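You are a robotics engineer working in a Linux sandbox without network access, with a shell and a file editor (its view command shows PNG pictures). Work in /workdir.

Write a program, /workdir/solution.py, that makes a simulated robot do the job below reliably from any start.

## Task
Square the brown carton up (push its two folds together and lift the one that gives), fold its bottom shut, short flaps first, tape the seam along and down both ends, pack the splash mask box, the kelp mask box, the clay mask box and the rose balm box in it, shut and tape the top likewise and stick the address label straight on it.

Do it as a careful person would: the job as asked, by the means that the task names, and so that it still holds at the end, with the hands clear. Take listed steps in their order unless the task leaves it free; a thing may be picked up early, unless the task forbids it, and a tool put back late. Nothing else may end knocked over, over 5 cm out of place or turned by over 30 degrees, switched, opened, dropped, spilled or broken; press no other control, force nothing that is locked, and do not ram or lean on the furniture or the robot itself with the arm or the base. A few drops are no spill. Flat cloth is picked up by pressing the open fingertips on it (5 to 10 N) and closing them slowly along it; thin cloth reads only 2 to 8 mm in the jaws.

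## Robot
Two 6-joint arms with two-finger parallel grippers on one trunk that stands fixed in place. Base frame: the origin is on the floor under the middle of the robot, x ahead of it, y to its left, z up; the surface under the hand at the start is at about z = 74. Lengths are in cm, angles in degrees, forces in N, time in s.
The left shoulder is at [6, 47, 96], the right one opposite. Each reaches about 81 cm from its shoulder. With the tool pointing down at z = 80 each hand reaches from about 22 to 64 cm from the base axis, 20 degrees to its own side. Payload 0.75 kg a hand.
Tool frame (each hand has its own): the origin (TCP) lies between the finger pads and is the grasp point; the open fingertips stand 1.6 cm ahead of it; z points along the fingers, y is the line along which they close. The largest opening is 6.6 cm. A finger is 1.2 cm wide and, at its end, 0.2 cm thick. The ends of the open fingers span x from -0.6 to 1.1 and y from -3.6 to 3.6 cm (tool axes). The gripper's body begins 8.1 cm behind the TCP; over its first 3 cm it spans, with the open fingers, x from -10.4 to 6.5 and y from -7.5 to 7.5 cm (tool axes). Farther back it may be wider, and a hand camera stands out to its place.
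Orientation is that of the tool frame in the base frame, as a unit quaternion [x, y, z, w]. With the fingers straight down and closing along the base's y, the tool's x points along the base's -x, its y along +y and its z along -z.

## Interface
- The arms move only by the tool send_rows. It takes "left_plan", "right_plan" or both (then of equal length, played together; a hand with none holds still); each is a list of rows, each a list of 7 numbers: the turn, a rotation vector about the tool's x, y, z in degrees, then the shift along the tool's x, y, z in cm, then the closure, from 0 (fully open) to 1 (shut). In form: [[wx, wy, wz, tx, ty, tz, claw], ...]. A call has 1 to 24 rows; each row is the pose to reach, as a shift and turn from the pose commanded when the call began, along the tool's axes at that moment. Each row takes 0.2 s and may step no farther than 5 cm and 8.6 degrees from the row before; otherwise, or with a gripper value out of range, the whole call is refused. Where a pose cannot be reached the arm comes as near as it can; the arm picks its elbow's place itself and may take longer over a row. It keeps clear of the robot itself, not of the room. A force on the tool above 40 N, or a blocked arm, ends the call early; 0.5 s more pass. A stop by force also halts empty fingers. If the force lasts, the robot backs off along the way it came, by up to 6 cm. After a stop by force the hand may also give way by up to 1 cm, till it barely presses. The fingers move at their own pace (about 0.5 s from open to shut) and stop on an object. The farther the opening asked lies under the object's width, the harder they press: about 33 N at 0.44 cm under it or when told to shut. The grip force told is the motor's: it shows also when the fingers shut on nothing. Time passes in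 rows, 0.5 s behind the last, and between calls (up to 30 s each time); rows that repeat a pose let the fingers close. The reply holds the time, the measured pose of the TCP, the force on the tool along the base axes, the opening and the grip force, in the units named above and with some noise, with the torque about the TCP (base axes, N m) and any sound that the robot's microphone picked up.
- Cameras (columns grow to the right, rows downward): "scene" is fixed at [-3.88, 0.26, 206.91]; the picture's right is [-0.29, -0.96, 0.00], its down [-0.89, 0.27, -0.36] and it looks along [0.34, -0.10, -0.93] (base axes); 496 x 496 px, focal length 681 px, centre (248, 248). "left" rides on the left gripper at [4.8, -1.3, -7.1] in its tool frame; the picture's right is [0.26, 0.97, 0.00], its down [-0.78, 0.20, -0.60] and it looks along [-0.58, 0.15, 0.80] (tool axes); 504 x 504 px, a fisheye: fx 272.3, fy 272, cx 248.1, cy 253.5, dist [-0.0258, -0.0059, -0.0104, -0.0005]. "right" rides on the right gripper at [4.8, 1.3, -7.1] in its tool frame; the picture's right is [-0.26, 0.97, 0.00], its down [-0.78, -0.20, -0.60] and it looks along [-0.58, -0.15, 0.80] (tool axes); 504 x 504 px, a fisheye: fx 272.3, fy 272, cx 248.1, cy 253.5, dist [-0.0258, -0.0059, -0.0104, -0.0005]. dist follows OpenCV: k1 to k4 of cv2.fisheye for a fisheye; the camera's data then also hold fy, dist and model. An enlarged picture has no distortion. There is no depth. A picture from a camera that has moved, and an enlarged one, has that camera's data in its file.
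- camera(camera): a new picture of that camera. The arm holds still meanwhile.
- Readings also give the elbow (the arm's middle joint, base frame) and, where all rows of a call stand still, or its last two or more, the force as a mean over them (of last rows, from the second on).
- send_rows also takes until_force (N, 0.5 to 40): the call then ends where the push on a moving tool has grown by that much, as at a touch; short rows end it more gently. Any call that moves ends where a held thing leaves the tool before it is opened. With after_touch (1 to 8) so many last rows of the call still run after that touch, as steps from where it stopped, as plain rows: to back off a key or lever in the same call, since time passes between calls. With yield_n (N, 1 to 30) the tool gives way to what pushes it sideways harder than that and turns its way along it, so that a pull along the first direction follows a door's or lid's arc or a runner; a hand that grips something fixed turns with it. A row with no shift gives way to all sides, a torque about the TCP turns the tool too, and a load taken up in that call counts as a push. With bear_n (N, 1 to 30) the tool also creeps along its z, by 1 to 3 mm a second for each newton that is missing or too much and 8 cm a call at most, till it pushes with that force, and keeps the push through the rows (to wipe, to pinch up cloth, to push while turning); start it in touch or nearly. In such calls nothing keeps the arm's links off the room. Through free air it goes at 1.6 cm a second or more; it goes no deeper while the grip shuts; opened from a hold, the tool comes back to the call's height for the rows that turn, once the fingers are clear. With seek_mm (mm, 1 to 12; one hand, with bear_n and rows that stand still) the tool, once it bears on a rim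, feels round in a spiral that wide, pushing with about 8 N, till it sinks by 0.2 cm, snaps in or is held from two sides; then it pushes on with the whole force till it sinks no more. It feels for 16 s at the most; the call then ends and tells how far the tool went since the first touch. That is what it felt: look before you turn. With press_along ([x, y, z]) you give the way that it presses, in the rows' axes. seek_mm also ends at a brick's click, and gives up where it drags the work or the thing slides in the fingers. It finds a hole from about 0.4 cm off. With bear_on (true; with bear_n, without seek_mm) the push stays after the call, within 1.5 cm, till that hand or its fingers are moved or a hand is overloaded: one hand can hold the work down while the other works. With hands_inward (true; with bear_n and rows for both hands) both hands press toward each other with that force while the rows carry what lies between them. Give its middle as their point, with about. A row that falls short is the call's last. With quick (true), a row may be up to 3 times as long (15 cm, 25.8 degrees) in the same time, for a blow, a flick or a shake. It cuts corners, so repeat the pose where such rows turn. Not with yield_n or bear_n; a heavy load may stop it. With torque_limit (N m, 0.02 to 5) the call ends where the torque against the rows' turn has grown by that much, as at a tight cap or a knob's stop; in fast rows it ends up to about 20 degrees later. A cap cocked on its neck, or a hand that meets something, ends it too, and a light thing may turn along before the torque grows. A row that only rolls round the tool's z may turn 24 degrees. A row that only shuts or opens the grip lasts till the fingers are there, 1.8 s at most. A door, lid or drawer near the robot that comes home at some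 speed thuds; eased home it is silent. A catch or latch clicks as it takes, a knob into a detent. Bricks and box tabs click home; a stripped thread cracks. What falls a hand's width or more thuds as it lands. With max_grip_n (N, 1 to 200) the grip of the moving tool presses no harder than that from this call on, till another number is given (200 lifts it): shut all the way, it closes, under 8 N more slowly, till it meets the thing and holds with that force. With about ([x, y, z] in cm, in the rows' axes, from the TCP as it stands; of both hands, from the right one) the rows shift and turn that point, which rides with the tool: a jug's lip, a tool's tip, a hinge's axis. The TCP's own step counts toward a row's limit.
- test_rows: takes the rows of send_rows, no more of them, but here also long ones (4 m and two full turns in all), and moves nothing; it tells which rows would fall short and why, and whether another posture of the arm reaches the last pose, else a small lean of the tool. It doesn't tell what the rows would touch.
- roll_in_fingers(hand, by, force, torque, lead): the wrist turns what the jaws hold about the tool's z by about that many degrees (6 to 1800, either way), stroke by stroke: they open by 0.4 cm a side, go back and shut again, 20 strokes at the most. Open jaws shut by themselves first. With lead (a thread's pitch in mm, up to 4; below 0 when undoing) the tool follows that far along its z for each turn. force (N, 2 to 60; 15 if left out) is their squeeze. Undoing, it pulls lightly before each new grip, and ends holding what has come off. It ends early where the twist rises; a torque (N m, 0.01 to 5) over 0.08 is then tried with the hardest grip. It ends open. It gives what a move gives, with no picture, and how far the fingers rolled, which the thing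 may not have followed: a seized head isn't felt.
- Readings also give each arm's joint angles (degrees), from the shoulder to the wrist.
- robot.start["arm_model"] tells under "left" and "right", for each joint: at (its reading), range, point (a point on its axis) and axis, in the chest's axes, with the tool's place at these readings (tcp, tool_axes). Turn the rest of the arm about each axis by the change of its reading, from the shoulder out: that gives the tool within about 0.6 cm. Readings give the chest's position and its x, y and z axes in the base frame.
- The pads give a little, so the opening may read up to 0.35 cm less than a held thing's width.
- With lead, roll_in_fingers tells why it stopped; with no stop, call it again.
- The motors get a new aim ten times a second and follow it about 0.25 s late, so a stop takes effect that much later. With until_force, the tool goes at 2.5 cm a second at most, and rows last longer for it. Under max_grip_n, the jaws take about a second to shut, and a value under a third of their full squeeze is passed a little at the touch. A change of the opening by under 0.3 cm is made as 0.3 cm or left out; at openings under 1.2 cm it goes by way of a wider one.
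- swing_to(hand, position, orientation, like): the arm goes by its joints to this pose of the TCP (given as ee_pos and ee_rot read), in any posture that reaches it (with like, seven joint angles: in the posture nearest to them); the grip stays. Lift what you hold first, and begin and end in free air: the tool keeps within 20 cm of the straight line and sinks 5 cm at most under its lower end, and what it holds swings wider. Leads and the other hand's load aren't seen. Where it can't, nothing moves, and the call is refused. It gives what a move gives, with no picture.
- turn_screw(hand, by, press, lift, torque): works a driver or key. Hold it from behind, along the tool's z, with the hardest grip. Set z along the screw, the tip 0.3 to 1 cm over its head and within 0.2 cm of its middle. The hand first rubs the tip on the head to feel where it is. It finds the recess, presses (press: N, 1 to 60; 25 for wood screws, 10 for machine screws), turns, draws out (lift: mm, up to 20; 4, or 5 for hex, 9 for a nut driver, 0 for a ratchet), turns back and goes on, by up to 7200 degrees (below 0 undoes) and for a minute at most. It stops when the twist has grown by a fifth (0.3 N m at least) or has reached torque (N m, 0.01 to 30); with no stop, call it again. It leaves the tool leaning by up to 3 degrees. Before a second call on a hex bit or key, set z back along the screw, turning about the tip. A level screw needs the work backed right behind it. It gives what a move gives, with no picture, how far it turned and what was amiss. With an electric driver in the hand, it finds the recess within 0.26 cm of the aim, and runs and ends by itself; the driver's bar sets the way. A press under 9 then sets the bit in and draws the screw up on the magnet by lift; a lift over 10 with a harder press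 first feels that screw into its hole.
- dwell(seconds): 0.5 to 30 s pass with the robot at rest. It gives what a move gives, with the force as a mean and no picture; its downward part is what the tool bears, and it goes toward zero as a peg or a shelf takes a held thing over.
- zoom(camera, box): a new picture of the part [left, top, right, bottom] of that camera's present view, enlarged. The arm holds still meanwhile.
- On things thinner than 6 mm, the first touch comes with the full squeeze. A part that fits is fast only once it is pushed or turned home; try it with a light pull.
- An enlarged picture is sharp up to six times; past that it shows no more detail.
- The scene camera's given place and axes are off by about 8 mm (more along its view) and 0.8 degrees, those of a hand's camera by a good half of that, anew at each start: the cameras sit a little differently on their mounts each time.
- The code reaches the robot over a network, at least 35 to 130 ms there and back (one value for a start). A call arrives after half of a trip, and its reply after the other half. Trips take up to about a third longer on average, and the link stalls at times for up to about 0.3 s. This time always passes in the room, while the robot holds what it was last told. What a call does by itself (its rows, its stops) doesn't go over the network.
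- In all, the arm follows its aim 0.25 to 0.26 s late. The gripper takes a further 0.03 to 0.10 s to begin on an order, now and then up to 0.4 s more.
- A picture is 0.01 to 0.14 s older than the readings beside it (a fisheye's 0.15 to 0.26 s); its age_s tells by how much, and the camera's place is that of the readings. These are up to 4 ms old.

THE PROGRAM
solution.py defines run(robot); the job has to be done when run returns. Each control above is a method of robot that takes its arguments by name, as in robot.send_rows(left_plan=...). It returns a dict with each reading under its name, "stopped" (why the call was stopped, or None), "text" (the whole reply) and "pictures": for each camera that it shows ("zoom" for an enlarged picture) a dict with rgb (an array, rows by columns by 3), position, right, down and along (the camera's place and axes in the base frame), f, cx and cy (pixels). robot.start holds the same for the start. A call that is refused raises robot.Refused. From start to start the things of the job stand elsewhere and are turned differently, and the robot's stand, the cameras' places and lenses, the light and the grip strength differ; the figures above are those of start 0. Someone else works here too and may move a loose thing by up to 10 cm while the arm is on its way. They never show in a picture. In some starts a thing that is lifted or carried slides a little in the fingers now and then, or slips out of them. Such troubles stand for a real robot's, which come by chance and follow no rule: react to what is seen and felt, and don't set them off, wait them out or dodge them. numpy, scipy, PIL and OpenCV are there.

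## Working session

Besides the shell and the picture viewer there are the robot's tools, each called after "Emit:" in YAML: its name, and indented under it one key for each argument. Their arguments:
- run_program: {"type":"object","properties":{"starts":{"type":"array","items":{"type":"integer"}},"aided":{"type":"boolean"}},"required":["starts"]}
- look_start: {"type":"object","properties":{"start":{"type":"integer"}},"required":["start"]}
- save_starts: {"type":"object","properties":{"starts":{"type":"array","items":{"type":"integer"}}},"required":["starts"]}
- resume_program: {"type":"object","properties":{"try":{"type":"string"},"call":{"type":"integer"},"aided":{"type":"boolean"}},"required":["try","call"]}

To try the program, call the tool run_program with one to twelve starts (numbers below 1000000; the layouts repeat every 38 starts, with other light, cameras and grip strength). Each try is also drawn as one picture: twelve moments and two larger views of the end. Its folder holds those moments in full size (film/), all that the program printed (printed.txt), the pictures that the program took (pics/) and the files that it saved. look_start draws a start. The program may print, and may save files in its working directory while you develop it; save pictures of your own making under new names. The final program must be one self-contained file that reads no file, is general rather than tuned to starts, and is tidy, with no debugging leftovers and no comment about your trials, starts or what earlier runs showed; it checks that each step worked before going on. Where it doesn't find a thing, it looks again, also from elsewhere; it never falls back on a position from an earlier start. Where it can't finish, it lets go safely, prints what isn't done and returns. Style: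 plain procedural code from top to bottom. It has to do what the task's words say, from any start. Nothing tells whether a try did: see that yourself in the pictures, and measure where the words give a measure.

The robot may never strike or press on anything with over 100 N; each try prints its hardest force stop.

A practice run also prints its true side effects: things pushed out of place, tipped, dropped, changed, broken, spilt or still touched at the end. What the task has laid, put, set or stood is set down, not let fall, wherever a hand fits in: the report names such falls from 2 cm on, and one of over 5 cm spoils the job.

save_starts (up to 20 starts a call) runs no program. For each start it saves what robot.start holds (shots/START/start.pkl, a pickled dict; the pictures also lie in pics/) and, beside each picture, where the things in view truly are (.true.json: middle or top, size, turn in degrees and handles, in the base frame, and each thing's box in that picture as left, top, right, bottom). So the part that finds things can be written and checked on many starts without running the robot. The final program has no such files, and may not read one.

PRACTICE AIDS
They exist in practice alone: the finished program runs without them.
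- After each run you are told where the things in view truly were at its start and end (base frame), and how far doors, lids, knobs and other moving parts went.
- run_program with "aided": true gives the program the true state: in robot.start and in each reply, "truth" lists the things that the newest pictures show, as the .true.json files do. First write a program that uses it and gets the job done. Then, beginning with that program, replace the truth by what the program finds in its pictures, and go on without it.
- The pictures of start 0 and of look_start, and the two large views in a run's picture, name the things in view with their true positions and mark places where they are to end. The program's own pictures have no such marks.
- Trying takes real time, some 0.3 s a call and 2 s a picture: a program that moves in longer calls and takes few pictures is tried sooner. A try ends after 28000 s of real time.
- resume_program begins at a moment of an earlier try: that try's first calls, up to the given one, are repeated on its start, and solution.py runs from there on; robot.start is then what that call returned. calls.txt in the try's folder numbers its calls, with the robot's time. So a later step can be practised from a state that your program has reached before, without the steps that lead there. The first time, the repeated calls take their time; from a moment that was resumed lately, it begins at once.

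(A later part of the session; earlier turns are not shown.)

```bash
cd /workdir; cat src/l_plan.py dev/dev.py
```

```text
# ---------------------------------------------------------------- planning the room

def needs(ways, cartons):
    """The room that is left, by the arms' limits and the things that must stay, when the hands go
    these ways, each with its opening, and the carton takes up these parts; and the space that it takes."""
    room = min([6] + [leeway(hand, way) for hand, _, way in ways])
    space = cartons + [part for _, opening, way in ways for pose in way for part in hand_parts(pose, opening)]
    if room > 0 and space:
        room = min(room, gap_between(space, others('carton', *(set(BOXES) - set(S.stuck)))), off_platform(cloud(space)) + 0.5)
    return room, space


def stood(x, stance, upper=OPEN):
    return placed(carton_shape(stance, 90, upper), *standing(x, stance))


def turning_needs(x):
    steps = overturning_way(x)
    steps = [apart(steps[0], 3), *steps[::2], apart(steps[-1], 3)]
    rolling = [part for roll in (30, 60, 120, 150) for part in placed(
        carton_parts(90, SHUT, OPEN), vec(*x[:2], S.table + 24), about_z(x[2]) @ about_y(-roll))]
    return needs([(hand, 6.6, [poses[hand] for poses in steps]) for hand in HANDS], stood(x, 'upright') + rolling)


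def squaring_needs(x):
    frame = standing(x, 'on its side')
    ways = [('left', 0, [fold_pose(frame, 'left', *step) for step in ((2, 2, 9), (2, 2), (86,), (86, 12, 18))]),
            ('right', 0, [fold_pose(frame, 'right', *step) for step in ((2, 2, 9), (2, 2), (45,), (90,), (134,))])]
    cartons = placed(lying(2), *frame)
    if needs(ways, cartons)[0] > 0:
        way, frames = standing_way(frame, 90, standing(S.taping - SPIN, 'on its flaps'))
        ways.append(('left', 4.6, way))
        cartons += [part for pose in frames[::2] for part in placed(carton_parts(90, OPEN, OPEN), *pose)]
    return needs(ways, cartons)


def dragging_needs(start, end):
    """The flat carton is first slid and then turned."""
    legs = [(a, b) for a, b in zip((start, vec(*end[:2], start[2])), (vec(*end[:2], start[2]), end)) if norm(b - a) > 1]
    return needs([(hand, 6.6, way) for leg in legs for hand, way in dragging_ways(*leg).items()],
                 [part for leg in legs for x in on_the_way(*leg)[1:] for part in model_of('carton')(x)])


def squaring_spot():
    """The nearest spot to drag the flat carton to, from which the hands can square it and stand it up."""
    here = S.spot['carton']
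    spots = [vec(x, y, here[2] + turned) for x in np.arange(S.near + 8, 56, 2.0) for y in np.arange(-20, 8, 2.0)
             for turned in (0, 12, -12, 24, -24, 36, -36)]
    spots.sort(key=lambda x: norm(x[:2] - here[:2]) + abs(x[2] - here[2]))
    for least, x in product((1.1, 0.6), spots):
        if squaring_needs(x)[0] > least and dragging_needs(here, x)[0] > least - 0.6:
            return x
    raise Failed('there is no place to square the carton up')


def plan():
    """Chooses where the carton is taped, turned over and packed; the space for all that is kept free."""
    S.taping = vec(max(38, S.near + 10.5), -10.5, -34)
    spots = [vec(x, y, yaw) for x in np.arange(max(38, S.near + 7), 45, 1.5) for y in range(-12, -1, 2)
             for yaw in (0, 5, -5)]
    S.turning = max(spots, key=lambda x: min(2.5, turning_needs(x)[0]) - 0.02 * norm(x - vec(41, -6, 0)))
    spots = [vec(max(37, S.near + 8.5), y, -27) for y in range(-2, -11, -1)]
    S.packing = max(spots, key=lambda x: min(2, needs([], stood(x, 'upright') + stood(x - SPIN, 'upright'))[0]))
    S.open_carton = stood(S.packing, 'upright', (-42, 0, -42, 0))
    stops = [S.taping - SPIN, S.taping + SPIN, S.turning, S.packing - SPIN, S.packing, S.taping]
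    S.later = turning_needs(S.turning)[1] + hand_parts(gun_grip(S.spot['gun']), 6.6) \
        + [part for leg in zip(stops, stops[1:]) for x in on_the_way(*leg) for part in stood(x, 'upright')[:4]] \
        + [part for along, lean in ((WALL_WAY + 4, -5), (-WALL_WAY, 48), (-WALL_WAY - 5, 24))
           for part in placed(GUN, *gun_frame(standing(S.taping, 'upright'), vec(along, 0, -1), lean))]
    choices = []
    for S.row in (1, -1):
        S.packings = {name: packings(standing(S.packing, 'upright'), S.open_carton, name, 2) for name in BOXES}
        hands = [len({option[0] for option in options}) for options in S.packings.values()]
        choices.append((min(hands), sum(hands) + sum(packable(name, S.spot[name]) for name in BOXES), S.row, S.packings))
    S.row, S.packings = max(choices, key=lambda choice: choice[:3])[2:]
    log('plan F', S.turning, '%.1f' % turning_needs(S.turning)[0], 'P', S.packing, 'row', S.row, [''.join(sorted({o[0][0] for o in v})) for v in S.packings.values()]) #dev


def make_room(needed, later):
    """Moves the boxes out of the space that is needed now. Where it can be done they go to spots
    that aren't needed later either and from which they can be packed. Returns those left in the way."""
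    handed = []
    for _ in range(16):
        loose = [name for name in BOXES if name not in S.packed]
        in_way = [name for name in loose if gap_between(S.parts[name], needed) < 0.5]
        astray = in_way + [name for name in loose if name not in in_way
                           and (gap_between(S.parts[name], later) < 0.5 or not packable(name, S.spot[name]))]
        if any(shift_box(name, needed + later, packable) for name in astray) \
                or any(drag_box(name) for name in astray if not grips_at(name, S.spot[name])):
            continue
        handed.append(next((name for name in astray + loose * bool(in_way) if name not in handed and hand_over(name)), None))
        if handed[-1]:
            shift_box(handed[-1], needed + later, lambda name, x: x[1] < -20 and packable(name, x))
        elif not any(shift_box(name, keep_out) for keep_out in (needed + later, needed) for name in in_way):
            break
    return [name for name in in_way if gap_between(S.parts[name], needed) < 0.25]


# ---------------------------------------------------------------- the job

def square_carton():
    """Drags the flat carton to where both hands reach it, clears the space round it and squares it up."""
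    for _ in range(10):
        here = S.spot['carton']
        if abs(S.corner - 90) < 10:
            return
        room, space = squaring_needs(here)
        log('squaring room %.1f' % room) #dev
        if room > 0.25 or S.corner > 8:
            S.stuck = make_room(space, S.later)
            if not S.stuck:
                lift_fold()
        else:
            x = squaring_spot()
            log('squaring spot', here, x) #dev
            S.stuck = make_room(dragging_needs(here, x)[1], squaring_needs(x)[1] + S.later)
            if not S.stuck:
                drag_carton(vec(*x[:2], here[2]) if norm(x[:2] - here[:2]) > 3 else x)
    raise Failed('the carton does not stay square')


def shut_bottom():
    if S.stance == 'on its side':
        stand_carton(S.taping - SPIN)
    if make_room(S.later, []):
        raise Failed('there is no room to work')
    fold_flaps(S.taping)


def free_hands():
    """Lifts both hands clear and puts down what they hold."""
    dwell(1)
    for hand in HANDS:
        forget(hand)
        if hand not in S.carrying and width(hand) < 1:
            grip(hand, 0.75)
        shift(hand, 8 * Z, step=2)
    for hand, name in list(S.carrying.items()):
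        park(OTHER[hand])
        if name == 'gun':
            return_gun()
        else:
            set_down(name, hand, S.spot[name])
    park(*HANDS)


STEPS = [('find the things', survey), ('plan the room', plan), ('square the carton up', square_carton),
         ('fold its bottom shut', shut_bottom), ('tape the bottom', tape_seam), ('turn the carton over', turn_over),
         ('pack the boxes', pack_boxes), ('fold the top shut', lambda: fold_flaps(S.packing)),
         ('tape the top', tape_seam), ('stick the label on', stick_label)]


def attempt(step):
    """Does a step, and after a mishap frees the hands, looks at the carton and tries again."""
    for tries in range(3):
        try:
            if tries and hasattr(S, 'taping'):
                see_carton(flaps=() if S.stance == 'on its side' else range(4))
            step()
            return True
        except (Failed, S.robot.Refused) as trouble:
            print(f'Trouble: {trouble}.')
            log('TROUBLE', trouble, S.reply['t']) #dev
        try:
            free_hands()
        except (Failed, S.robot.Refused) as trouble:
            print(f'Trouble in freeing the hands: {trouble}.')
            log('TROUBLE freeing', trouble, S.reply['t']) #dev
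    return False


def run(robot):
    begin(robot)
    return finish(0) #dev
def finish(first, last=99): #dev
    for k, (text, step) in enumerate(STEPS):
        if not first <= k <= last: continue #dev
        log('==', k, text, S.reply['t'], 'cpu %d' % time.process_time()) #dev
        if not attempt(step):
            print('Not done: ' + ', '.join(text for text, _ in STEPS[k:]) + '.')
            return
        save(f's{k}') #dev
    park(*HANDS)
    print('The carton is packed, taped and labelled.')


# ======== dev only
import pickle,time,os
np.set_printoptions(precision=2,suppress=True,linewidth=170)
def save(name='state'):
    dwell(.5);pickle.dump({k:v for k,v in S.__dict__.items() if k not in ('robot','reply')},open(name+'.pkl','wb'));print('SAVED',name,S.reply['t'])
def load(robot,path):
    S.__dict__.update(pickle.load(open('/workdir/runs/'+path+'.pkl','rb')));S.robot=robot;S.reply=robot.start
    S.point=getattr(S,'point',{h:TIP for h in HANDS})
    if 'left_ee_pos' not in S.reply: dwell(.5)
def slim(v):
    return SimpleNamespace(**{k:x for k,x in v.__dict__.items() if k not in ('tone','depth')})
def truth(cams=('scene',)):
    t={}
    for c in cams: t.update({k['name']:k for k in S.robot.camera(camera=c).get('truth') or []})
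    return t
def log(*a):
    with open('log.txt','a') as f: print(*a,file=f)
def tell(tag='',cams=('scene',)):
    t=truth(cams);o=[]
    for n,v in t.items():
        w=n.split()
        if n=='brown carton': o.insert(0,f"C{v['centre']}y{v['yaw']:.0f}t{v['tilt']}")
        elif n.startswith('brown carton') and 'now' in v and abs(v['now'])>1.5: o.append(''.join(k[0] for k in [w[2].replace('back','k')]+w[3:])+f"={v['now']:.0f}")
    log(tag,S.reply['t'],' '.join(o[:1]+sorted(o[1:])))
def status(h,tag=''):
    log(f"{tag} t{S.reply['t']} {h[0]} tip{tip_of(h)} lag{lag(h)} r{rotvec(pose_of(h)[1]@S.aim[h][1].T).round(1)} push{S.push[h].round(1)} F{vec(*S.reply[h+'_contact_force'])} w{width(h)} q{joints(h).round(0)}",(S.reply['stopped'] or '')[:30])
_take=take
def take(r):
    _take(r)
    odd={k:v for k,v in r.items() if k not in ('text','pictures','truth','t') and v is not None and not any(w in k for w in ('ee_','force','torque','width','joint','elbow','chest','still press','stops so far','stopped in'))}
    if odd and odd!={'heard':'rip'}: log('  !',r['t'],str(odd)[:170])
_fit=fit
def fit(*a,**k):
    r=_fit(*a,**k);S.last_fit=r;return r
_confirm=confirm
def confirm(name,views):
    x=S.spot[name];ok=_confirm(name,views);log('confirm',S.reply['t'],name[:6],ok,S.spot[name],'d',S.spot[name]-x,'%.2f'%S.last_fit[1]);return ok
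_see=see_carton
def see_carton(*a,**k):
    v=_see(*a,**k);log('see',S.reply['t'],S.spot['carton'],'corner %.1f'%S.corner,np.round(S.upper),'%.2f'%S.last_fit[1]);tell('   true');return v
def true_gun(t):
    from scipy.optimize import least_squares
    d=vec(*t['handles'][0])-vec(*t['centre'])
    def res(w):
        M=turn(w);A=M[:,0];y=heading(t['yaw'])
        return np.r_[(M@vec(-9.34,-1.7,0)-d)/.05,(np.degrees(np.arccos(np.clip(M[2,2],-1,1)))-t['tilt'])/.3,(A[0]*y[1]-A[1]*y[0])/(.005*np.hypot(*A[:2])+.002)]
    M=turn(least_squares(res,rotvec(held_gun()[1])).x)
    return vec(*t['centre'])+M@vec(3.15,.77,0),M
def where(tag='',cams=('scene','right','left')):
    t={}
    for c in cams:
        t.update(truth((c,)))
        if 'red tape gun' in t and 'brown carton inside top' in t: break
    if 'brown carton inside top' in t: k=t['brown carton inside top'];S.true_frame=vec(*k['centre'][:2],74+STANCES[S.stance]),about_z(carton_frame()[1][0,0]*0+S.spot['carton'][2]+wrap(k['yaw']-S.spot['carton'][2],180))
    if 'red tape gun' not in t: return log(tag,'no truth')
    c,M=true_gun(t['red tape gun']);F=getattr(S,'true_frame',carton_frame());r=F[1].T@(c+M@ROLLER-F[0]);G=F[1].T@M;f=carton_frame()
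    log(tag,r.round(1),'L%.0f'%np.degrees(np.arctan2(G[0,0],-G[2,0])),'ax',np.degrees(G[::2,2]).round(),'mine',(f[1].T@(attach(held_gun(),(ROLLER,np.eye(3)))[0]-f[0])).round(1),'F',(f[1].T@vec(*S.reply['right_contact_force'])).round(),'w',width('right'),S.heard[-8:]);S.heard=''
```

```bash
cd /workdir; n=$(wc -l < dev/core.py); tail -n +$n solution.py; ls runs | tail -12; cat dev/g.sh dev/at.sh; sed -n 1,200p dev/mock.py
```

```text
    log(tag,r.round(1),'L%.0f'%np.degrees(np.arctan2(G[0,0],-G[2,0])),'ax',np.degrees(G[::2,2]).round(),'mine',(f[1].T@(attach(held_gun(),(ROLLER,np.eye(3)))[0]-f[0])).round(1),'F',(f[1].T@vec(*S.reply['right_contact_force'])).round(),'w',width('right'),S.heard[-8:]);S.heard=''
def xpose(frame, hand, corner, out, up, P):
    s=SIDE[hand];pitch,lift,yside=P[hand]
    along = s * cos(pitch) * X - sin(pitch) * Z
    tip = -LENGTH / 2 * X if hand == 'left' else LENGTH / 2 * X + BREADTH * vec(cos(corner), 0, sin(corner) - sin(2))
    half=0.3 if yside else 0.85
    tip = tip - s * (half+0.1 + out) * X + (half * cos(pitch) + up + lift) * Z
    opts=[jaws(along,X),jaws(along,-X)] if yside else [tool(along,-s*X)]
    poses=[leaning(hand, frame[0] + frame[1] @ tip, frame[1] @ a, spare=1.5,most=12) for a in opts]
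    return min(poses,key=lambda p:abs(inverse(hand,p)[5]))
def ang():
    t=truth();c=t.get('brown carton');w=[v for n,v in t.items() if n.endswith('wall')]
    a=w[0]['now'] if w else -1
    return 'o%.0f/t%s'%(min(a,180-a),c['tilt'] if c else '?')
def dev():
    return ' '.join('%.1fcm/%.1fd'%(norm(S.order[h][0]-read_pose(h,S.reply)[0]),np.abs(inverse(h,S.order[h])-inverse(h,read_pose(h,S.reply))).max()) for h in HANDS)
def trial(L,R,dl,dr,F):
    P={'left':L,'right':R};tag=f'L{L} R{R} d{dl},{dr} F{F}:'.replace(' ','').replace('R',' R').replace('d',' d').replace('F',' F')
    fp=lambda h,c,o=0,u=0:xpose(carton_frame(),h,c,o,u,P)
    if min(leeway(h,[fp(h,2,2,9),fp(h,2,1.5),fp(h,14)]) for h in HANDS)<0.2 or min(gap_between(hand_parts(fp(h,2,1.5),0),others('carton')) for h in HANDS)<-0.3: return log(tag,'skip')
    for h in HANDS: grip(h,1);travel(h,fp(h,2,2,9))
    x,sup=_fit(model_of('carton'),S.spot['carton'],(1.5,1.5,4),glance(carton_frame()[0],28,*HANDS),others('carton'));note('carton',x)
    o=[ang()];u=carton_frame()[1][:,0]
    level=touch_table({h:fp(h,2,1.5,-P[h][1]) for h in HANDS})
    go({h:fp(h,2,1.2,level[h]) for h in HANDS},step=.4)
    move({h:fp(h,2,-1,level[h]) for h in HANDS},step=.3,hold=1,pushes={'left':-dl/2*Z,'right':-dr*Z})
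    out={h:-1+SIDE[h]*lag(h)@u for h in HANDS};o.append('out%.1f,%.1f'%tuple(out.values()))
    for c in (2,4,7,10,14):
        goals={h:fp(h,c,out[h],level[h]) for h in HANDS}
        ok=move(goals,step=.5,hold=3 if c==2 else 0,pushes={'left':F*u-dl*Z,'right':-F*u-dr*Z*(c==2)})
        if not ok: o.append(f'STOP{c}');break
        d=dev()
        if c==2: o.append('dz%.1f,%.1f'%(-lag('left')[2],-lag('right')[2]))
        over=[h[0] for h in HANDS if -SIDE[h]*lag(h)@u>1.2 and -lag(h)[2]>.35 or norm(lag(h))>2.5]
        if c in(2,7,14) or over: o.append(f'{c}:'+ang())
        if over: o.append('OVER'+''.join(over));break
    o.append(d if 'd' in dir() else '')
    move({h:fp(h,2,out[h],level[h]+.3) for h in HANDS},step=.6,hold=1,pushes={h:0*Z for h in HANDS})
    move({h:[fp(h,2,1.5,level[h]+.6),fp(h,2,2,9)] for h in HANDS},step=2)
    log('T',tag,*o)
def lift_fold():
    A,B,C,D=(66,.12,0),(78,.05,0),(72,.05,1),(66,.05,0)
    a,b,c,d,e=(64,.4,0),(64,.1,0),(76,.3,0),(72,.4,1),(64,.4,1)
    for t in [(D,b,5,2,10),(D,b,5,2,13),(B,c,5,0,10),(B,c,5,0,13),(C,d,4,0,10),(C,d,4,0,13),(C,e,4,0,13),(D,a,5,0,13),(A,a,0,0,16),(D,b,5,2,16),(B,c,5,0,16),(C,d,4,0,16),(C,b,4,2,16),(D,b,7,2,19),(C,d,4,0,19)]:
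        try: trial(*t)
        except Failed as e: log('T',t,'failed',e);free_hands()
    raise KeyboardInterrupt
def run(robot):
    begin(robot)
    try: finish(0)
    except KeyboardInterrupt: pass
095_start24
096_start24
097_start24
098_start24
099_start24
100_start0
100_start13
100_start24
100_start36
101_start13
101_start3
101_start36
#!/bin/bash
# g.sh RUN FROM_REGEX N : log lines from the first match
cd /workdir; sed 's/np.float64//g; s/  */ /g; s/\[ /[/g; s/ \]/]/g; s/\(rip \?\)\{2,\}/rip+/g' runs/$1/log.txt | awk -v p="$2" '$0~p{f=1} f' | head -${3:-60} | cut -c1-${4:-190}
#!/bin/bash
# at.sh RUN : call numbers of the saved states
cd /workdir/runs/$1; grep SAVED printed.txt | while read a n t; do echo $n $t call $(awk -v t=$t '{for(i=1;i<=NF;i++) if($i+0==t && i>1){c=$1}} END{print c}' calls.txt); done
# kinematic mock: python3 dev/mock.py [-v] layouts...
exec(open('/workdir/dev/off.py').read())
import traceback,io
V='-v' in sys.argv;OUT=[];rng=np.random.default_rng(0)
def log(*a):
    t=' '.join(str(k) for k in a);OUT.append(t)
    if V: print(t,flush=True)
def status(*a):pass
tell=where=save=dwell=status
def truth():return {}
def pose_of(h):return S.aim[h]
def joints(h):return inverse(h,S.aim[h])
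def forget(h):S.push[h]=np.zeros(3)
def settle(*a,**k):pass
def width(h):
    if h in S.carrying: return 2.2 if S.carrying[h]=='gun' else size_of(S.carrying[h])[1]
    return max(6.6*(1-S.claw[h]),.3)
def holds(h,s):return True
WARN={}
def warn(kind,val):
    st=[f.name for f in traceback.extract_stack() if f.name not in('warn','send','_travel','move','go','shift','swing','work','<genexpr>','<lambda>')]
    k=(kind,st[-2]+'.'+st[-1]);WARN[k]=min(WARN.get(k,9),val)
def send(paths,claws=None,pushes=None,**o):
    S.claw.update(claws or {});st=[f.name for f in traceback.extract_stack()];n=max(map(len,paths.values()));S.reply['t']+=n*.2+.7
    for h,path in paths.items():
        q=np.array([inverse(h,p) for p in [S.aim[h]]+path])
        lw=min((q-LIMITS[:,0]).min()/5,(LIMITS[:,1]-q).min()/5,*(slack(h,p) for p in path))
        if lw<.3 and 'travel' not in st or lw<-.5: warn('reach '+h[0],lw)
        if np.abs(np.diff(q,axis=0)).max()>60: warn('flip '+h[0],0)
        if 'travel' not in st:
            skip=['carton']*(not any(k in st for k in('pick','set_down','drag_box','take_gun','return_gun')))+S.packed+['feeder']*('stick_label' in st and S.reply['t']<S.__dict__.get('tl',1e9))
            skip+=[S.cur]*any(k in st for k in('pick','set_down','drag_box'))+['gun']*any(k in st for k in('take_gun','return_gun'))
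            for k in range(len(path)-1,-1,-3):
                o_=OTHER[h];op=paths[o_][min(k,len(paths[o_])-1)] if o_ in paths else S.aim[o_];me=limb(h,path[k])
                for name,parts in list(S.parts.items())+[('arm',limb(o_,op))]:
                    if name not in skip:
                        g=gap_between(me,parts)
                        if g<0: warn('hit '+h[0]+' '+name[:6],g)
                P=cloud(me);g=np.maximum(P[:,0]-17,P[:,2]-84).min()
                if g<0: warn('platform '+h[0],g)
                if P[:,2].min()<S.table-.9 and 'return_gun' not in st: warn('table '+h[0],P[:,2].min()-S.table)
    S.aim.update({h:p[-1] for h,p in paths.items()});S.heard+='rip';return True
def glance(*a):return []
def overview(*a):return None
def confirm(name,v):S.cur=name;return True
def fit(m,x,*a,**k):return np.array(x,float),.7-1e-6*np.abs(x).sum()
def check_carton():
    for n,p in S.parts.items():
        if n!='carton' and n not in S.packed and gap_between(p,S.parts['carton'])<0.3: warn('carton on '+n[:6],gap_between(p,S.parts['carton']))
def see_carton(flaps=(),changes=()):
    st=[f.name for f in traceback.extract_stack()]
    note('carton',S.spot['carton']+SPIN*('spread_flaps' in st and 'slide_carton' not in st)+NOISE*rng.normal(size=3)*vec(.5,.5,2)*(st[-2]!='put_in'));check_carton();watch();return []
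def why(h,pose):
    L=limb(h,pose);P=cloud(L);o=OTHER[h]
    g={n[:4]:gap_between(L,p) for n,p in S.parts.items() if p};g['arm']=gap_between(L,limb(o,S.aim[o])+links(o,joints(o)));g['table']=P[:,2].min()-S.table;g['plat']=off_platform(P)
    return ' '.join('%s %.1f'%k for k in g.items() if k[1]<2.5)
_travel=travel
def travel(h,pose):
    try:_travel(h,pose)
    except Failed as e: raise Failed(f'{e} [from {why(h,S.aim[h])} | to {why(h,pose)} lw {leeway(h,[pose]):.1f} C{S.spot["carton"]}]')
def explain(ways,cartons):
    fixed={n[:4]:p for n,p in S.parts.items() if n!='carton' and n not in BOXES and p};o=[]
    for i,(h,op,way) in enumerate(ways):
        for k,p in enumerate(way):
            P=hand_parts(p,op);g={n:gap_between(P,q) for n,q in fixed.items()};g['plat']=off_platform(cloud(P))+.5;g['lw']=leeway(h,[p]);o+=[f'{i}{h[0]}{k}:{n}{v:.1f}' for n,v in g.items() if v<1.3]
    if cartons: o+=[f'C:{n}{gap_between(cartons,q):.1f}' for n,q in fixed.items() if gap_between(cartons,q)<1.3]
    return ' '.join(o)
_needs=needs
def needs(ways,cartons):
    global LAST;LAST=ways,cartons;return _needs(ways,cartons)
def resume(s):
    S.__dict__.update(pickle.load(open(f'/tmp/mock{s}.pkl','rb')));S.robot=SimpleNamespace(Refused=ZeroDivisionError)
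def topmap(layers,tag=''):
    k=4;xs=np.arange(80,15,-1/k);ys=np.arange(50,-85,-1/k);im=np.full((len(xs),len(ys),3),255,np.uint8)
    G=np.stack(np.meshgrid(xs,ys,S.table+vec(.5,4.5),indexing='ij'),-1)
    im[(xs>S.near)[:,None]&((ys>S.span[0])&(ys<S.span[1]))]=235
    for parts,col in layers+[(p,(150,100,50) if n=='carton' else (0,0,200) if n in BOXES else (0,0,0)) for n,p in S.parts.items()]:
        parts=[p for p in parts if cloud([p])[:,2].min()<S.table+8]
        if parts: m=gaps(G,parts).min(2)<.2;im[m]=(.4*im[m]+.6*vec(*col)).astype(np.uint8)
    for n in BOXES: cv2.putText(im,n[0],(int((50-S.spot[n][1])*k)-4,int((80-S.spot[n][0])*k)+4),0,.5,(255,255,0),1)
    cv2.putText(im,str(tag),(5,15),0,.5,(0,0,0),1);return im
NOISE=float(next((a[2:] for a in sys.argv if a.startswith('-n')),0))
def mock(s):
    layout(s);WARN.clear();OUT.clear()
    if s in(6,7,20,22,28,31,35):
        y=cloud(S.parts['carton'])[:,1].min();note('gun',vec(S.spot['gun'][0],y-12,12))
    S.robot=SimpleNamespace(Refused=ZeroDivisionError);S.reply={'t':0};S.heard='';S.claw={h:0 for h in HANDS};S.point={h:TIP for h in HANDS};S.carrying={};S.home=None;S.cur=None
    S.aim={h:forward(h,AWAY) for h in HANDS};S.push={h:np.zeros(3) for h in HANDS};t0=time.process_time();res='OK'
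    for text,step in STEPS[1:]:
        try: step()
        except Failed as e: res=f'FAIL {text}: {e} @'+'.'.join(f.name for f in traceback.extract_tb(e.__traceback__)[-3:]);break
    n=lambda w:sum(t.startswith(w) for t in OUT)
    print(s,res,'shifts',n('shift'),'drags',n('drag '),'cdrag',n('squaring spot'),'slides',n('slide'),'cpu %d'%(time.process_time()-t0),'; '.join(f'{k[0]} {k[1]} {v:.1f}' for k,v in WARN.items()),flush=True)
    open(f'/tmp/mock{s}.txt','w').write('\n'.join(OUT)+'\n');pickle.dump({k:v for k,v in S.__dict__.items() if k!='robot'},open(f'/tmp/mock{s}.pkl','wb'))
if __name__=='__main__':
    for s in [int(a) for a in sys.argv[1:] if a[0]!='-'] or range(38): mock(s)
```

```bash
cd /workdir; for r in runs/101_*; do echo == $r; grep -n -A60 -E "level" $r/log.txt | cut -c1-230 | head -50; done
```

```text
== runs/101_start13
== runs/101_start3
== runs/101_start36
```

```bash
cd /workdir; for r in runs/101_*; do echo == $r; grep -E "^T " $r/log.txt | cut -c1-200 | head -16; done; dev/g.sh 100_start13 "level" 40 220
```

```text
== runs/101_start13
== runs/101_start3
T L(66,0.05,0) R(64,0.1,0) d5,2 F10: o2/t0 out0.3,-1.1 dz0.0,-0.1 2:o2/t0 7:o3/t1 14:o6/t3 3.6cm/3.1d 1.6cm/2.1d
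T L(66,0.05,0) R(64,0.1,0) d5,2 F13: o2/t0 out0.4,0.0 dz0.0,-0.0 2:o2/t0 7:o2/t2 14:o7/t3 3.3cm/2.9d 1.6cm/2.7d
T L(78,0.05,0) R(76,0.3,0) d5,0 F10: o2/t0 out0.1,-0.9 dz-0.0,-0.1 2:o2/t0 7:o2/t2 14:o2/t5 3.5cm/3.0d 2.0cm/2.4d
T L(78,0.05,0) R(76,0.3,0) d5,0 F13: o2/t0 out-0.0,-0.2 dz-0.0,-0.2 2:o2/t0 7:o2/t2 14:o2/t5 4.1cm/3.5d 2.4cm/3.3d
T L(72,0.05,1) R(72,0.4,1) d4,0 F10: o2/t0 out0.2,-0.7 dz-0.0,-0.1 2:o2/t0 7:o2/t2 14:o2/t5 3.5cm/3.0d 2.0cm/2.6d
T L(72,0.05,1) R(72,0.4,1) d4,0 F13: o2/t0 out0.2,-0.7 dz-0.0,0.1 2:o2/t0 7:o2/t2 14:o2/t5 4.3cm/3.8d 2.4cm/3.0d
T L(72,0.05,1) R(64,0.4,1) d4,0 F13: o2/t0 out-0.2,-0.4 dz-0.0,-0.0 2:o2/t0 7:o2/t2 14:o2/t5 4.2cm/3.7d 2.3cm/3.2d
T L(66,0.05,0) R(64,0.4,0) d5,0 F13: o2/t0 out-0.2,-0.8 dz-0.0,0.0 2:o2/t0 7:o6/t1 14:o15/t0 3.8cm/3.6d 2.1cm/2.8d
T L(66,0.12,0) R(64,0.4,0) d0,0 F16: o2/t0 out-0.3,-0.7 dz-0.0,-0.2 2:o2/t0 7:o7/t0 14:o15/t0 4.9cm/4.4d 2.5cm/3.6d
T L(66,0.05,0) R(64,0.1,0) d5,2 F16: o2/t0 out-0.0,-0.2 dz0.0,-0.1 2:o2/t0 7:o6/t1 14:o13/t0 4.0cm/3.9d 2.2cm/2.7d
T L(78,0.05,0) R(76,0.3,0) d5,0 F16: o2/t0 out-0.1,-0.8 dz0.0,0.0 2:o3/t0 7:o8/t0 14:o15/t0 4.8cm/4.5d 2.8cm/3.8d
T L(72,0.05,1) R(72,0.4,1) d4,0 F16: o2/t0 out0.2,-0.8 dz-0.0,0.1 2:o2/t0 7:o7/t0 14:o15/t0 4.8cm/4.5d 2.7cm/3.3d
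T L(72,0.05,1) R(64,0.1,0) d4,2 F16: o2/t0 out0.1,-0.9 dz-0.0,-0.0 2:o2/t0 7:o7/t0 14:o14/t0 4.7cm/4.3d 2.5cm/3.6d
T L(66,0.05,0) R(64,0.1,0) d7,2 F19: o2/t0 out0.1,-0.8 dz0.0,0.0 2:o2/t0 7:o8/t0 14:o15/t0 4.5cm/4.5d 3.0cm/4.4d
T L(72,0.05,1) R(72,0.4,1) d4,0 F19: o2/t0 out0.2,-0.7 dz-0.0,-0.1 2:o2/t0 7:o8/t0 14:o15/t0 5.0cm/4.8d 3.2cm/4.1d
== runs/101_start36
T L(66,0.05,0) R(64,0.1,0) d5,2 F10: o2/t0 out-0.4,-0.5 dz-0.0,0.1 2:o2/t1 7:o2/t3 14:o2/t5 3.0cm/2.2d 2.6cm/3.2d
T L(66,0.05,0) R(64,0.1,0) d5,2 F13: o2/t0 out-0.5,-0.4 dz0.0,0.2 2:o2/t0 7:o5/t1 14:o14/t0 3.8cm/3.0d 3.2cm/3.8d
T L(78,0.05,0) R(76,0.3,0) d5,0 F10: o2/t0 out-0.5,-0.3 dz-0.0,0.2 2:o2/t0 7:o4/t1 14:o4/t3 3.0cm/2.2d 2.6cm/3.5d
T L(78,0.05,0) R(76,0.3,0) d5,0 F13: o2/t0 out-0.6,-0.2 dz-0.1,-0.0 2:o2/t0 7:o2/t3 14:o2/t5 4.2cm/3.3d 3.1cm/4.1d
T L(72,0.05,1) R(72,0.4,1) d4,0 F10: o2/t0 out-0.6,0.1 dz0.7,0.2 2:o2/t0 7:o2/t3 OVERl 1.9cm/1.3d 1.3cm/1.4d
T L(72,0.05,1) R(72,0.4,1) d4,0 F13: o2/t0 out-0.2,-0.2 dz-0.0,-0.1 2:o2/t0 7:o2/t2 14:o2/t5 4.2cm/3.3d 3.3cm/4.2d
T L(72,0.05,1) R(64,0.4,1) d4,0 F13: o2/t0 out-0.2,-0.3 dz-0.0,0.0 2:o2/t0 7:o2/t2 14:o2/t5 4.2cm/3.2d 3.4cm/4.2d
T L(66,0.05,0) R(64,0.4,0) d5,0 F13: o2/t0 out-0.3,-0.5 dz-0.0,0.5 2:o2/t0 4:o2/t0 OVERlr 0.8cm/0.5d 0.4cm/0.5d
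T L(66,0.12,0) R(64,0.4,0) d0,0 F16: o2/t0 out-0.6,-0.3 dz-0.1,0.5 2:o4/t0 7:o9/t0 14:o16/t0 4.7cm/3.3d 4.1cm/5.0d
T L(66,0.05,0) R(64,0.1,0) d5,2 F16: o2/t0 out-0.3,-0.5 dz-0.0,0.3 2:o2/t0 7:o7/t0 14:o14/t0 4.3cm/3.4d 4.0cm/4.9d
T L(78,0.05,0) R(76,0.3,0) d5,0 F16: o2/t0 out-0.7,-0.1 dz0.0,0.1 2:o3/t0 7:o9/t0 14:o16/t0 4.7cm/3.7d 4.0cm/5.0d
T L(72,0.05,1) R(72,0.4,1) d4,0 F16: o2/t0 out-0.2,-0.1 dz-0.0,0.3 2:o3/t0 7:o8/t0 14:o15/t0 4.4cm/3.3d 4.0cm/4.9d
T L(72,0.05,1) R(64,0.1,0) d4,2 F16: o2/t0 out-0.4,-0.3 dz-0.0,0.4 2:o5/t0 7:o9/t0 14:o16/t0 4.2cm/3.0d 4.1cm/5.0d
T L(66,0.05,0) R(64,0.1,0) d7,2 F19: o3/t0 out-0.3,-0.6 dz-0.1,0.2 2:o5/t0 7:o10/t0 14:o17/t0 4.8cm/3.9d 4.8cm/5.8d
T L(72,0.05,1) R(72,0.4,1) d4,0 F19: o3/t0 out-0.2,-0.1 dz-0.0,0.5 2:o5/t0 7:o10/t0 14:o16/t0 4.9cm/3.7d 4.8cm/5.9d
level [-0.08 -0.] out [-0.73 -0.23]
2 t312.2 l tip[41.49 9.45 74.42] lag[-0.1 -0.01 0.1] r[-0.4 -0.2 0.1] push[7. -16.6 0.] F[-5.2 14.8 -0.2] w0.0 q[43. 38. 99. 26. 23. -47.] 
 t312.2 r tip[55.93 -25.4 74.86] lag[0.11 -0.03 0.04] r[0.6 0.7 0.2] push[-7. 16.6 -0.2] F[4.8 -17.9 0.1] w0.0 q[13. 57. 59. 28. 71. -110.] 
 312.2 C[45.5, -1.0, 74.2]y-67t0 kw=177 lw=3 rw=3
 ! 315.4 {'stopped': 'stopped in row 2 (right hand): the arm was blocked (hand on something outside); the commanded pose is now the measured one'}
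10 t315.4 l tip[41.39 9.44 74.44] lag[0. 0. 0.] r[0. 0. 0.] push[0. 0. 0.] F[-0.9 0.8 0.1] w0.0 q[43. 38. 99. 27. 23. -47.] stopped in row 2 (right hand):
 t315.4 r tip[55.91 -25.34 76.95] lag[0. 0. 0.] r[0. 0. 0.] push[0. 0. 0.] F[-1.4 -1.3 -0.2] w0.0 q[13. 54. 60. 28. 73. -109.] stopped in row 2 (right hand):
 315.4 C[45.5, -1.0, 74.6]y-67t2 kw=175 lw=5 rw=5
see 327.8 [46.05 -0.95 -67.29] corner 1.7 [0. 0. 0. 0.] 0.52
 true 327.8 C[45.4, -1.0, 74.2]y-67t0 kw=178 lw=2
squaring room 1.0
confirm 340.9 carton True [45.89 -1.01 -67.32] d [-0.16 -0.06 -0.03] 0.54
level [-0.07 0.] out [-0.57 -0.38]
2 t355.6 l tip[41.3 7.78 75.58] lag[0.2 1.72 -1.05] r[-1.7 -1.9 -0.4] push[6.9 -16.6 0.] F[-0.3 0.9 -1.4] w0.0 q[44. 37. 98. 25. 22. -45.] 
 t355.6 r tip[53.19 -18.46 76.1] lag[2.9 -6.96 -1.19] r[3.9 1.3 5.1] push[-6.9 16.6 -0.2] F[2.1 0.6 0.3] w0.0 q[20. 56. 59. 32. 72. -110.] 
 355.6 C[45.6, -1.1, 74.2]y-68t0 kw=178 lw=2 rw=2
14 t360.0 l tip[41.44 7.56 75.8] lag[0.06 1.93 -1.27] r[-2.2 -2.3 -0.4] push[5.4 -12.9 0.] F[1.2 -0.2 -1.2] w0.0 q[44. 37. 98. 26. 22. -46.] 
 t360.0 r tip[52.66 -18.93 78.2] lag[3.26 -6.09 -0.21] r[2.9 2.4 5.] push[-5.4 12.9 -1.3] F[1.6 0.2 -1.7] w0.0 q[20. 53. 60. 30. 74. -108.] 
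 360.0 C[45.6, -1.1, 74.2]y-68t0 kw=178 lw=2 rw=2
86 t368.2 l tip[41.56 9.05 75.08] lag[-0.06 0.45 -0.29] r[-1. -0.6 -0.2] push[1.3 -3.2 0.] F[-0.3 -0.7 1.2] w0.0 q[38. 38. 113. 122. 25. -146.] 
 t368.2 r tip[49.86 -11.57 89.12] lag[0.89 -1.08 0.13] r[0.1 0.1 1.1] push[-1.3 3.2 -2.] F[-1.9 -1.5 -1.] w0.0 q[29. 44. 55. 27. 79. -89.] 
 368.2 C[45.6, -1.1, 74.2]y-68t0 kw=178 lw=2 rw=2
 t375.7 r tip[46.58 -2.64 84.6] lag[-0.22 0.5 0.5] r[-1.2 -0.1 -0.2] push[0. 0. -4.] F[-3.9 -3.7 -0.1] w0.0 q[39. 53. 47. 25. 74. -79.] 
 375.7 C[45.6, -1.1, 74.2]y-68t0 kw=178 lw=2 rw=2
see 411.5 [46.13 -1.06 -67.74] corner 1.8 [0. 0. 0. 0.] 0.53
 true 411.5 C[45.6, -1.1, 74.2]y-68t0 kw=178 lw=2
squaring room 0.8
confirm 424.8 carton True [46.01 -1.11 -67.82] d [-0.12 -0.05 -0.08] 0.54
level [-0.06 0.02] out [-0.74 -0.26]
2 t439.5 l tip[41.96 9.24 74.41] lag[-0.18 0.03 0.13] r[-0.3 -0.1 0.5] push[6.8 -16.7 0.] F[-4.4 15.1 2.7] w0.0 q[42. 39. 97. 25. 24. -47.] 
 t439.5 r tip[56.18 -25.73 75.09] lag[-0.13 0.01 -0.16] r[0.4 -0.1 -0.2] push[-6.8 16.7 -0.2] F[5.5 -17.5 -0.9] w0.0 q[13. 56. 60. 28. 70. -110.] 
 439.5 C[45.7, -1.3, 74.2]y-68t0 kw=177 lw=3 rw=3
 ! 442.9 {'stopped': 'stopped in row 2 (right hand): the arm was blocked (hand on something outside); the commanded pose is now the measured one'}
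10 t442.9 l tip[41.92 9.28 74.44] lag[0. 0. 0.] r[0. 0. 0.] push[0. 0. 0.] F[0.2 -0.1 -0.2] w0.0 q[42. 38. 98. 26. 24. -47.] stopped in row 2 (right hand):
 t442.9 r tip[56.03 -25.64 77.32] lag[0. 0. 0.] r[0. 0. 0.] push[0. 0. 0.] F[-1.6 -1.5 -0.3] w0.0 q[13. 53. 61. 28. 72. -108.] stopped in row 2 (right hand):
 442.9 C[45.6, -1.4, 74.7]y-68t2 kw=175 lw=5 rw=5
see 455.1 [45.62 -1.48 -68.2] corner 1.5 [0. 0. 0. 0.] 0.53
 true 455.1 C[45.5, -1.3, 74.2]y-68t0 kw=178 lw=2
squaring room 0.5
confirm 468.8 carton True [45.98 -1.34 -68.18] d [0.36 0.14 0.03] 0.53
```

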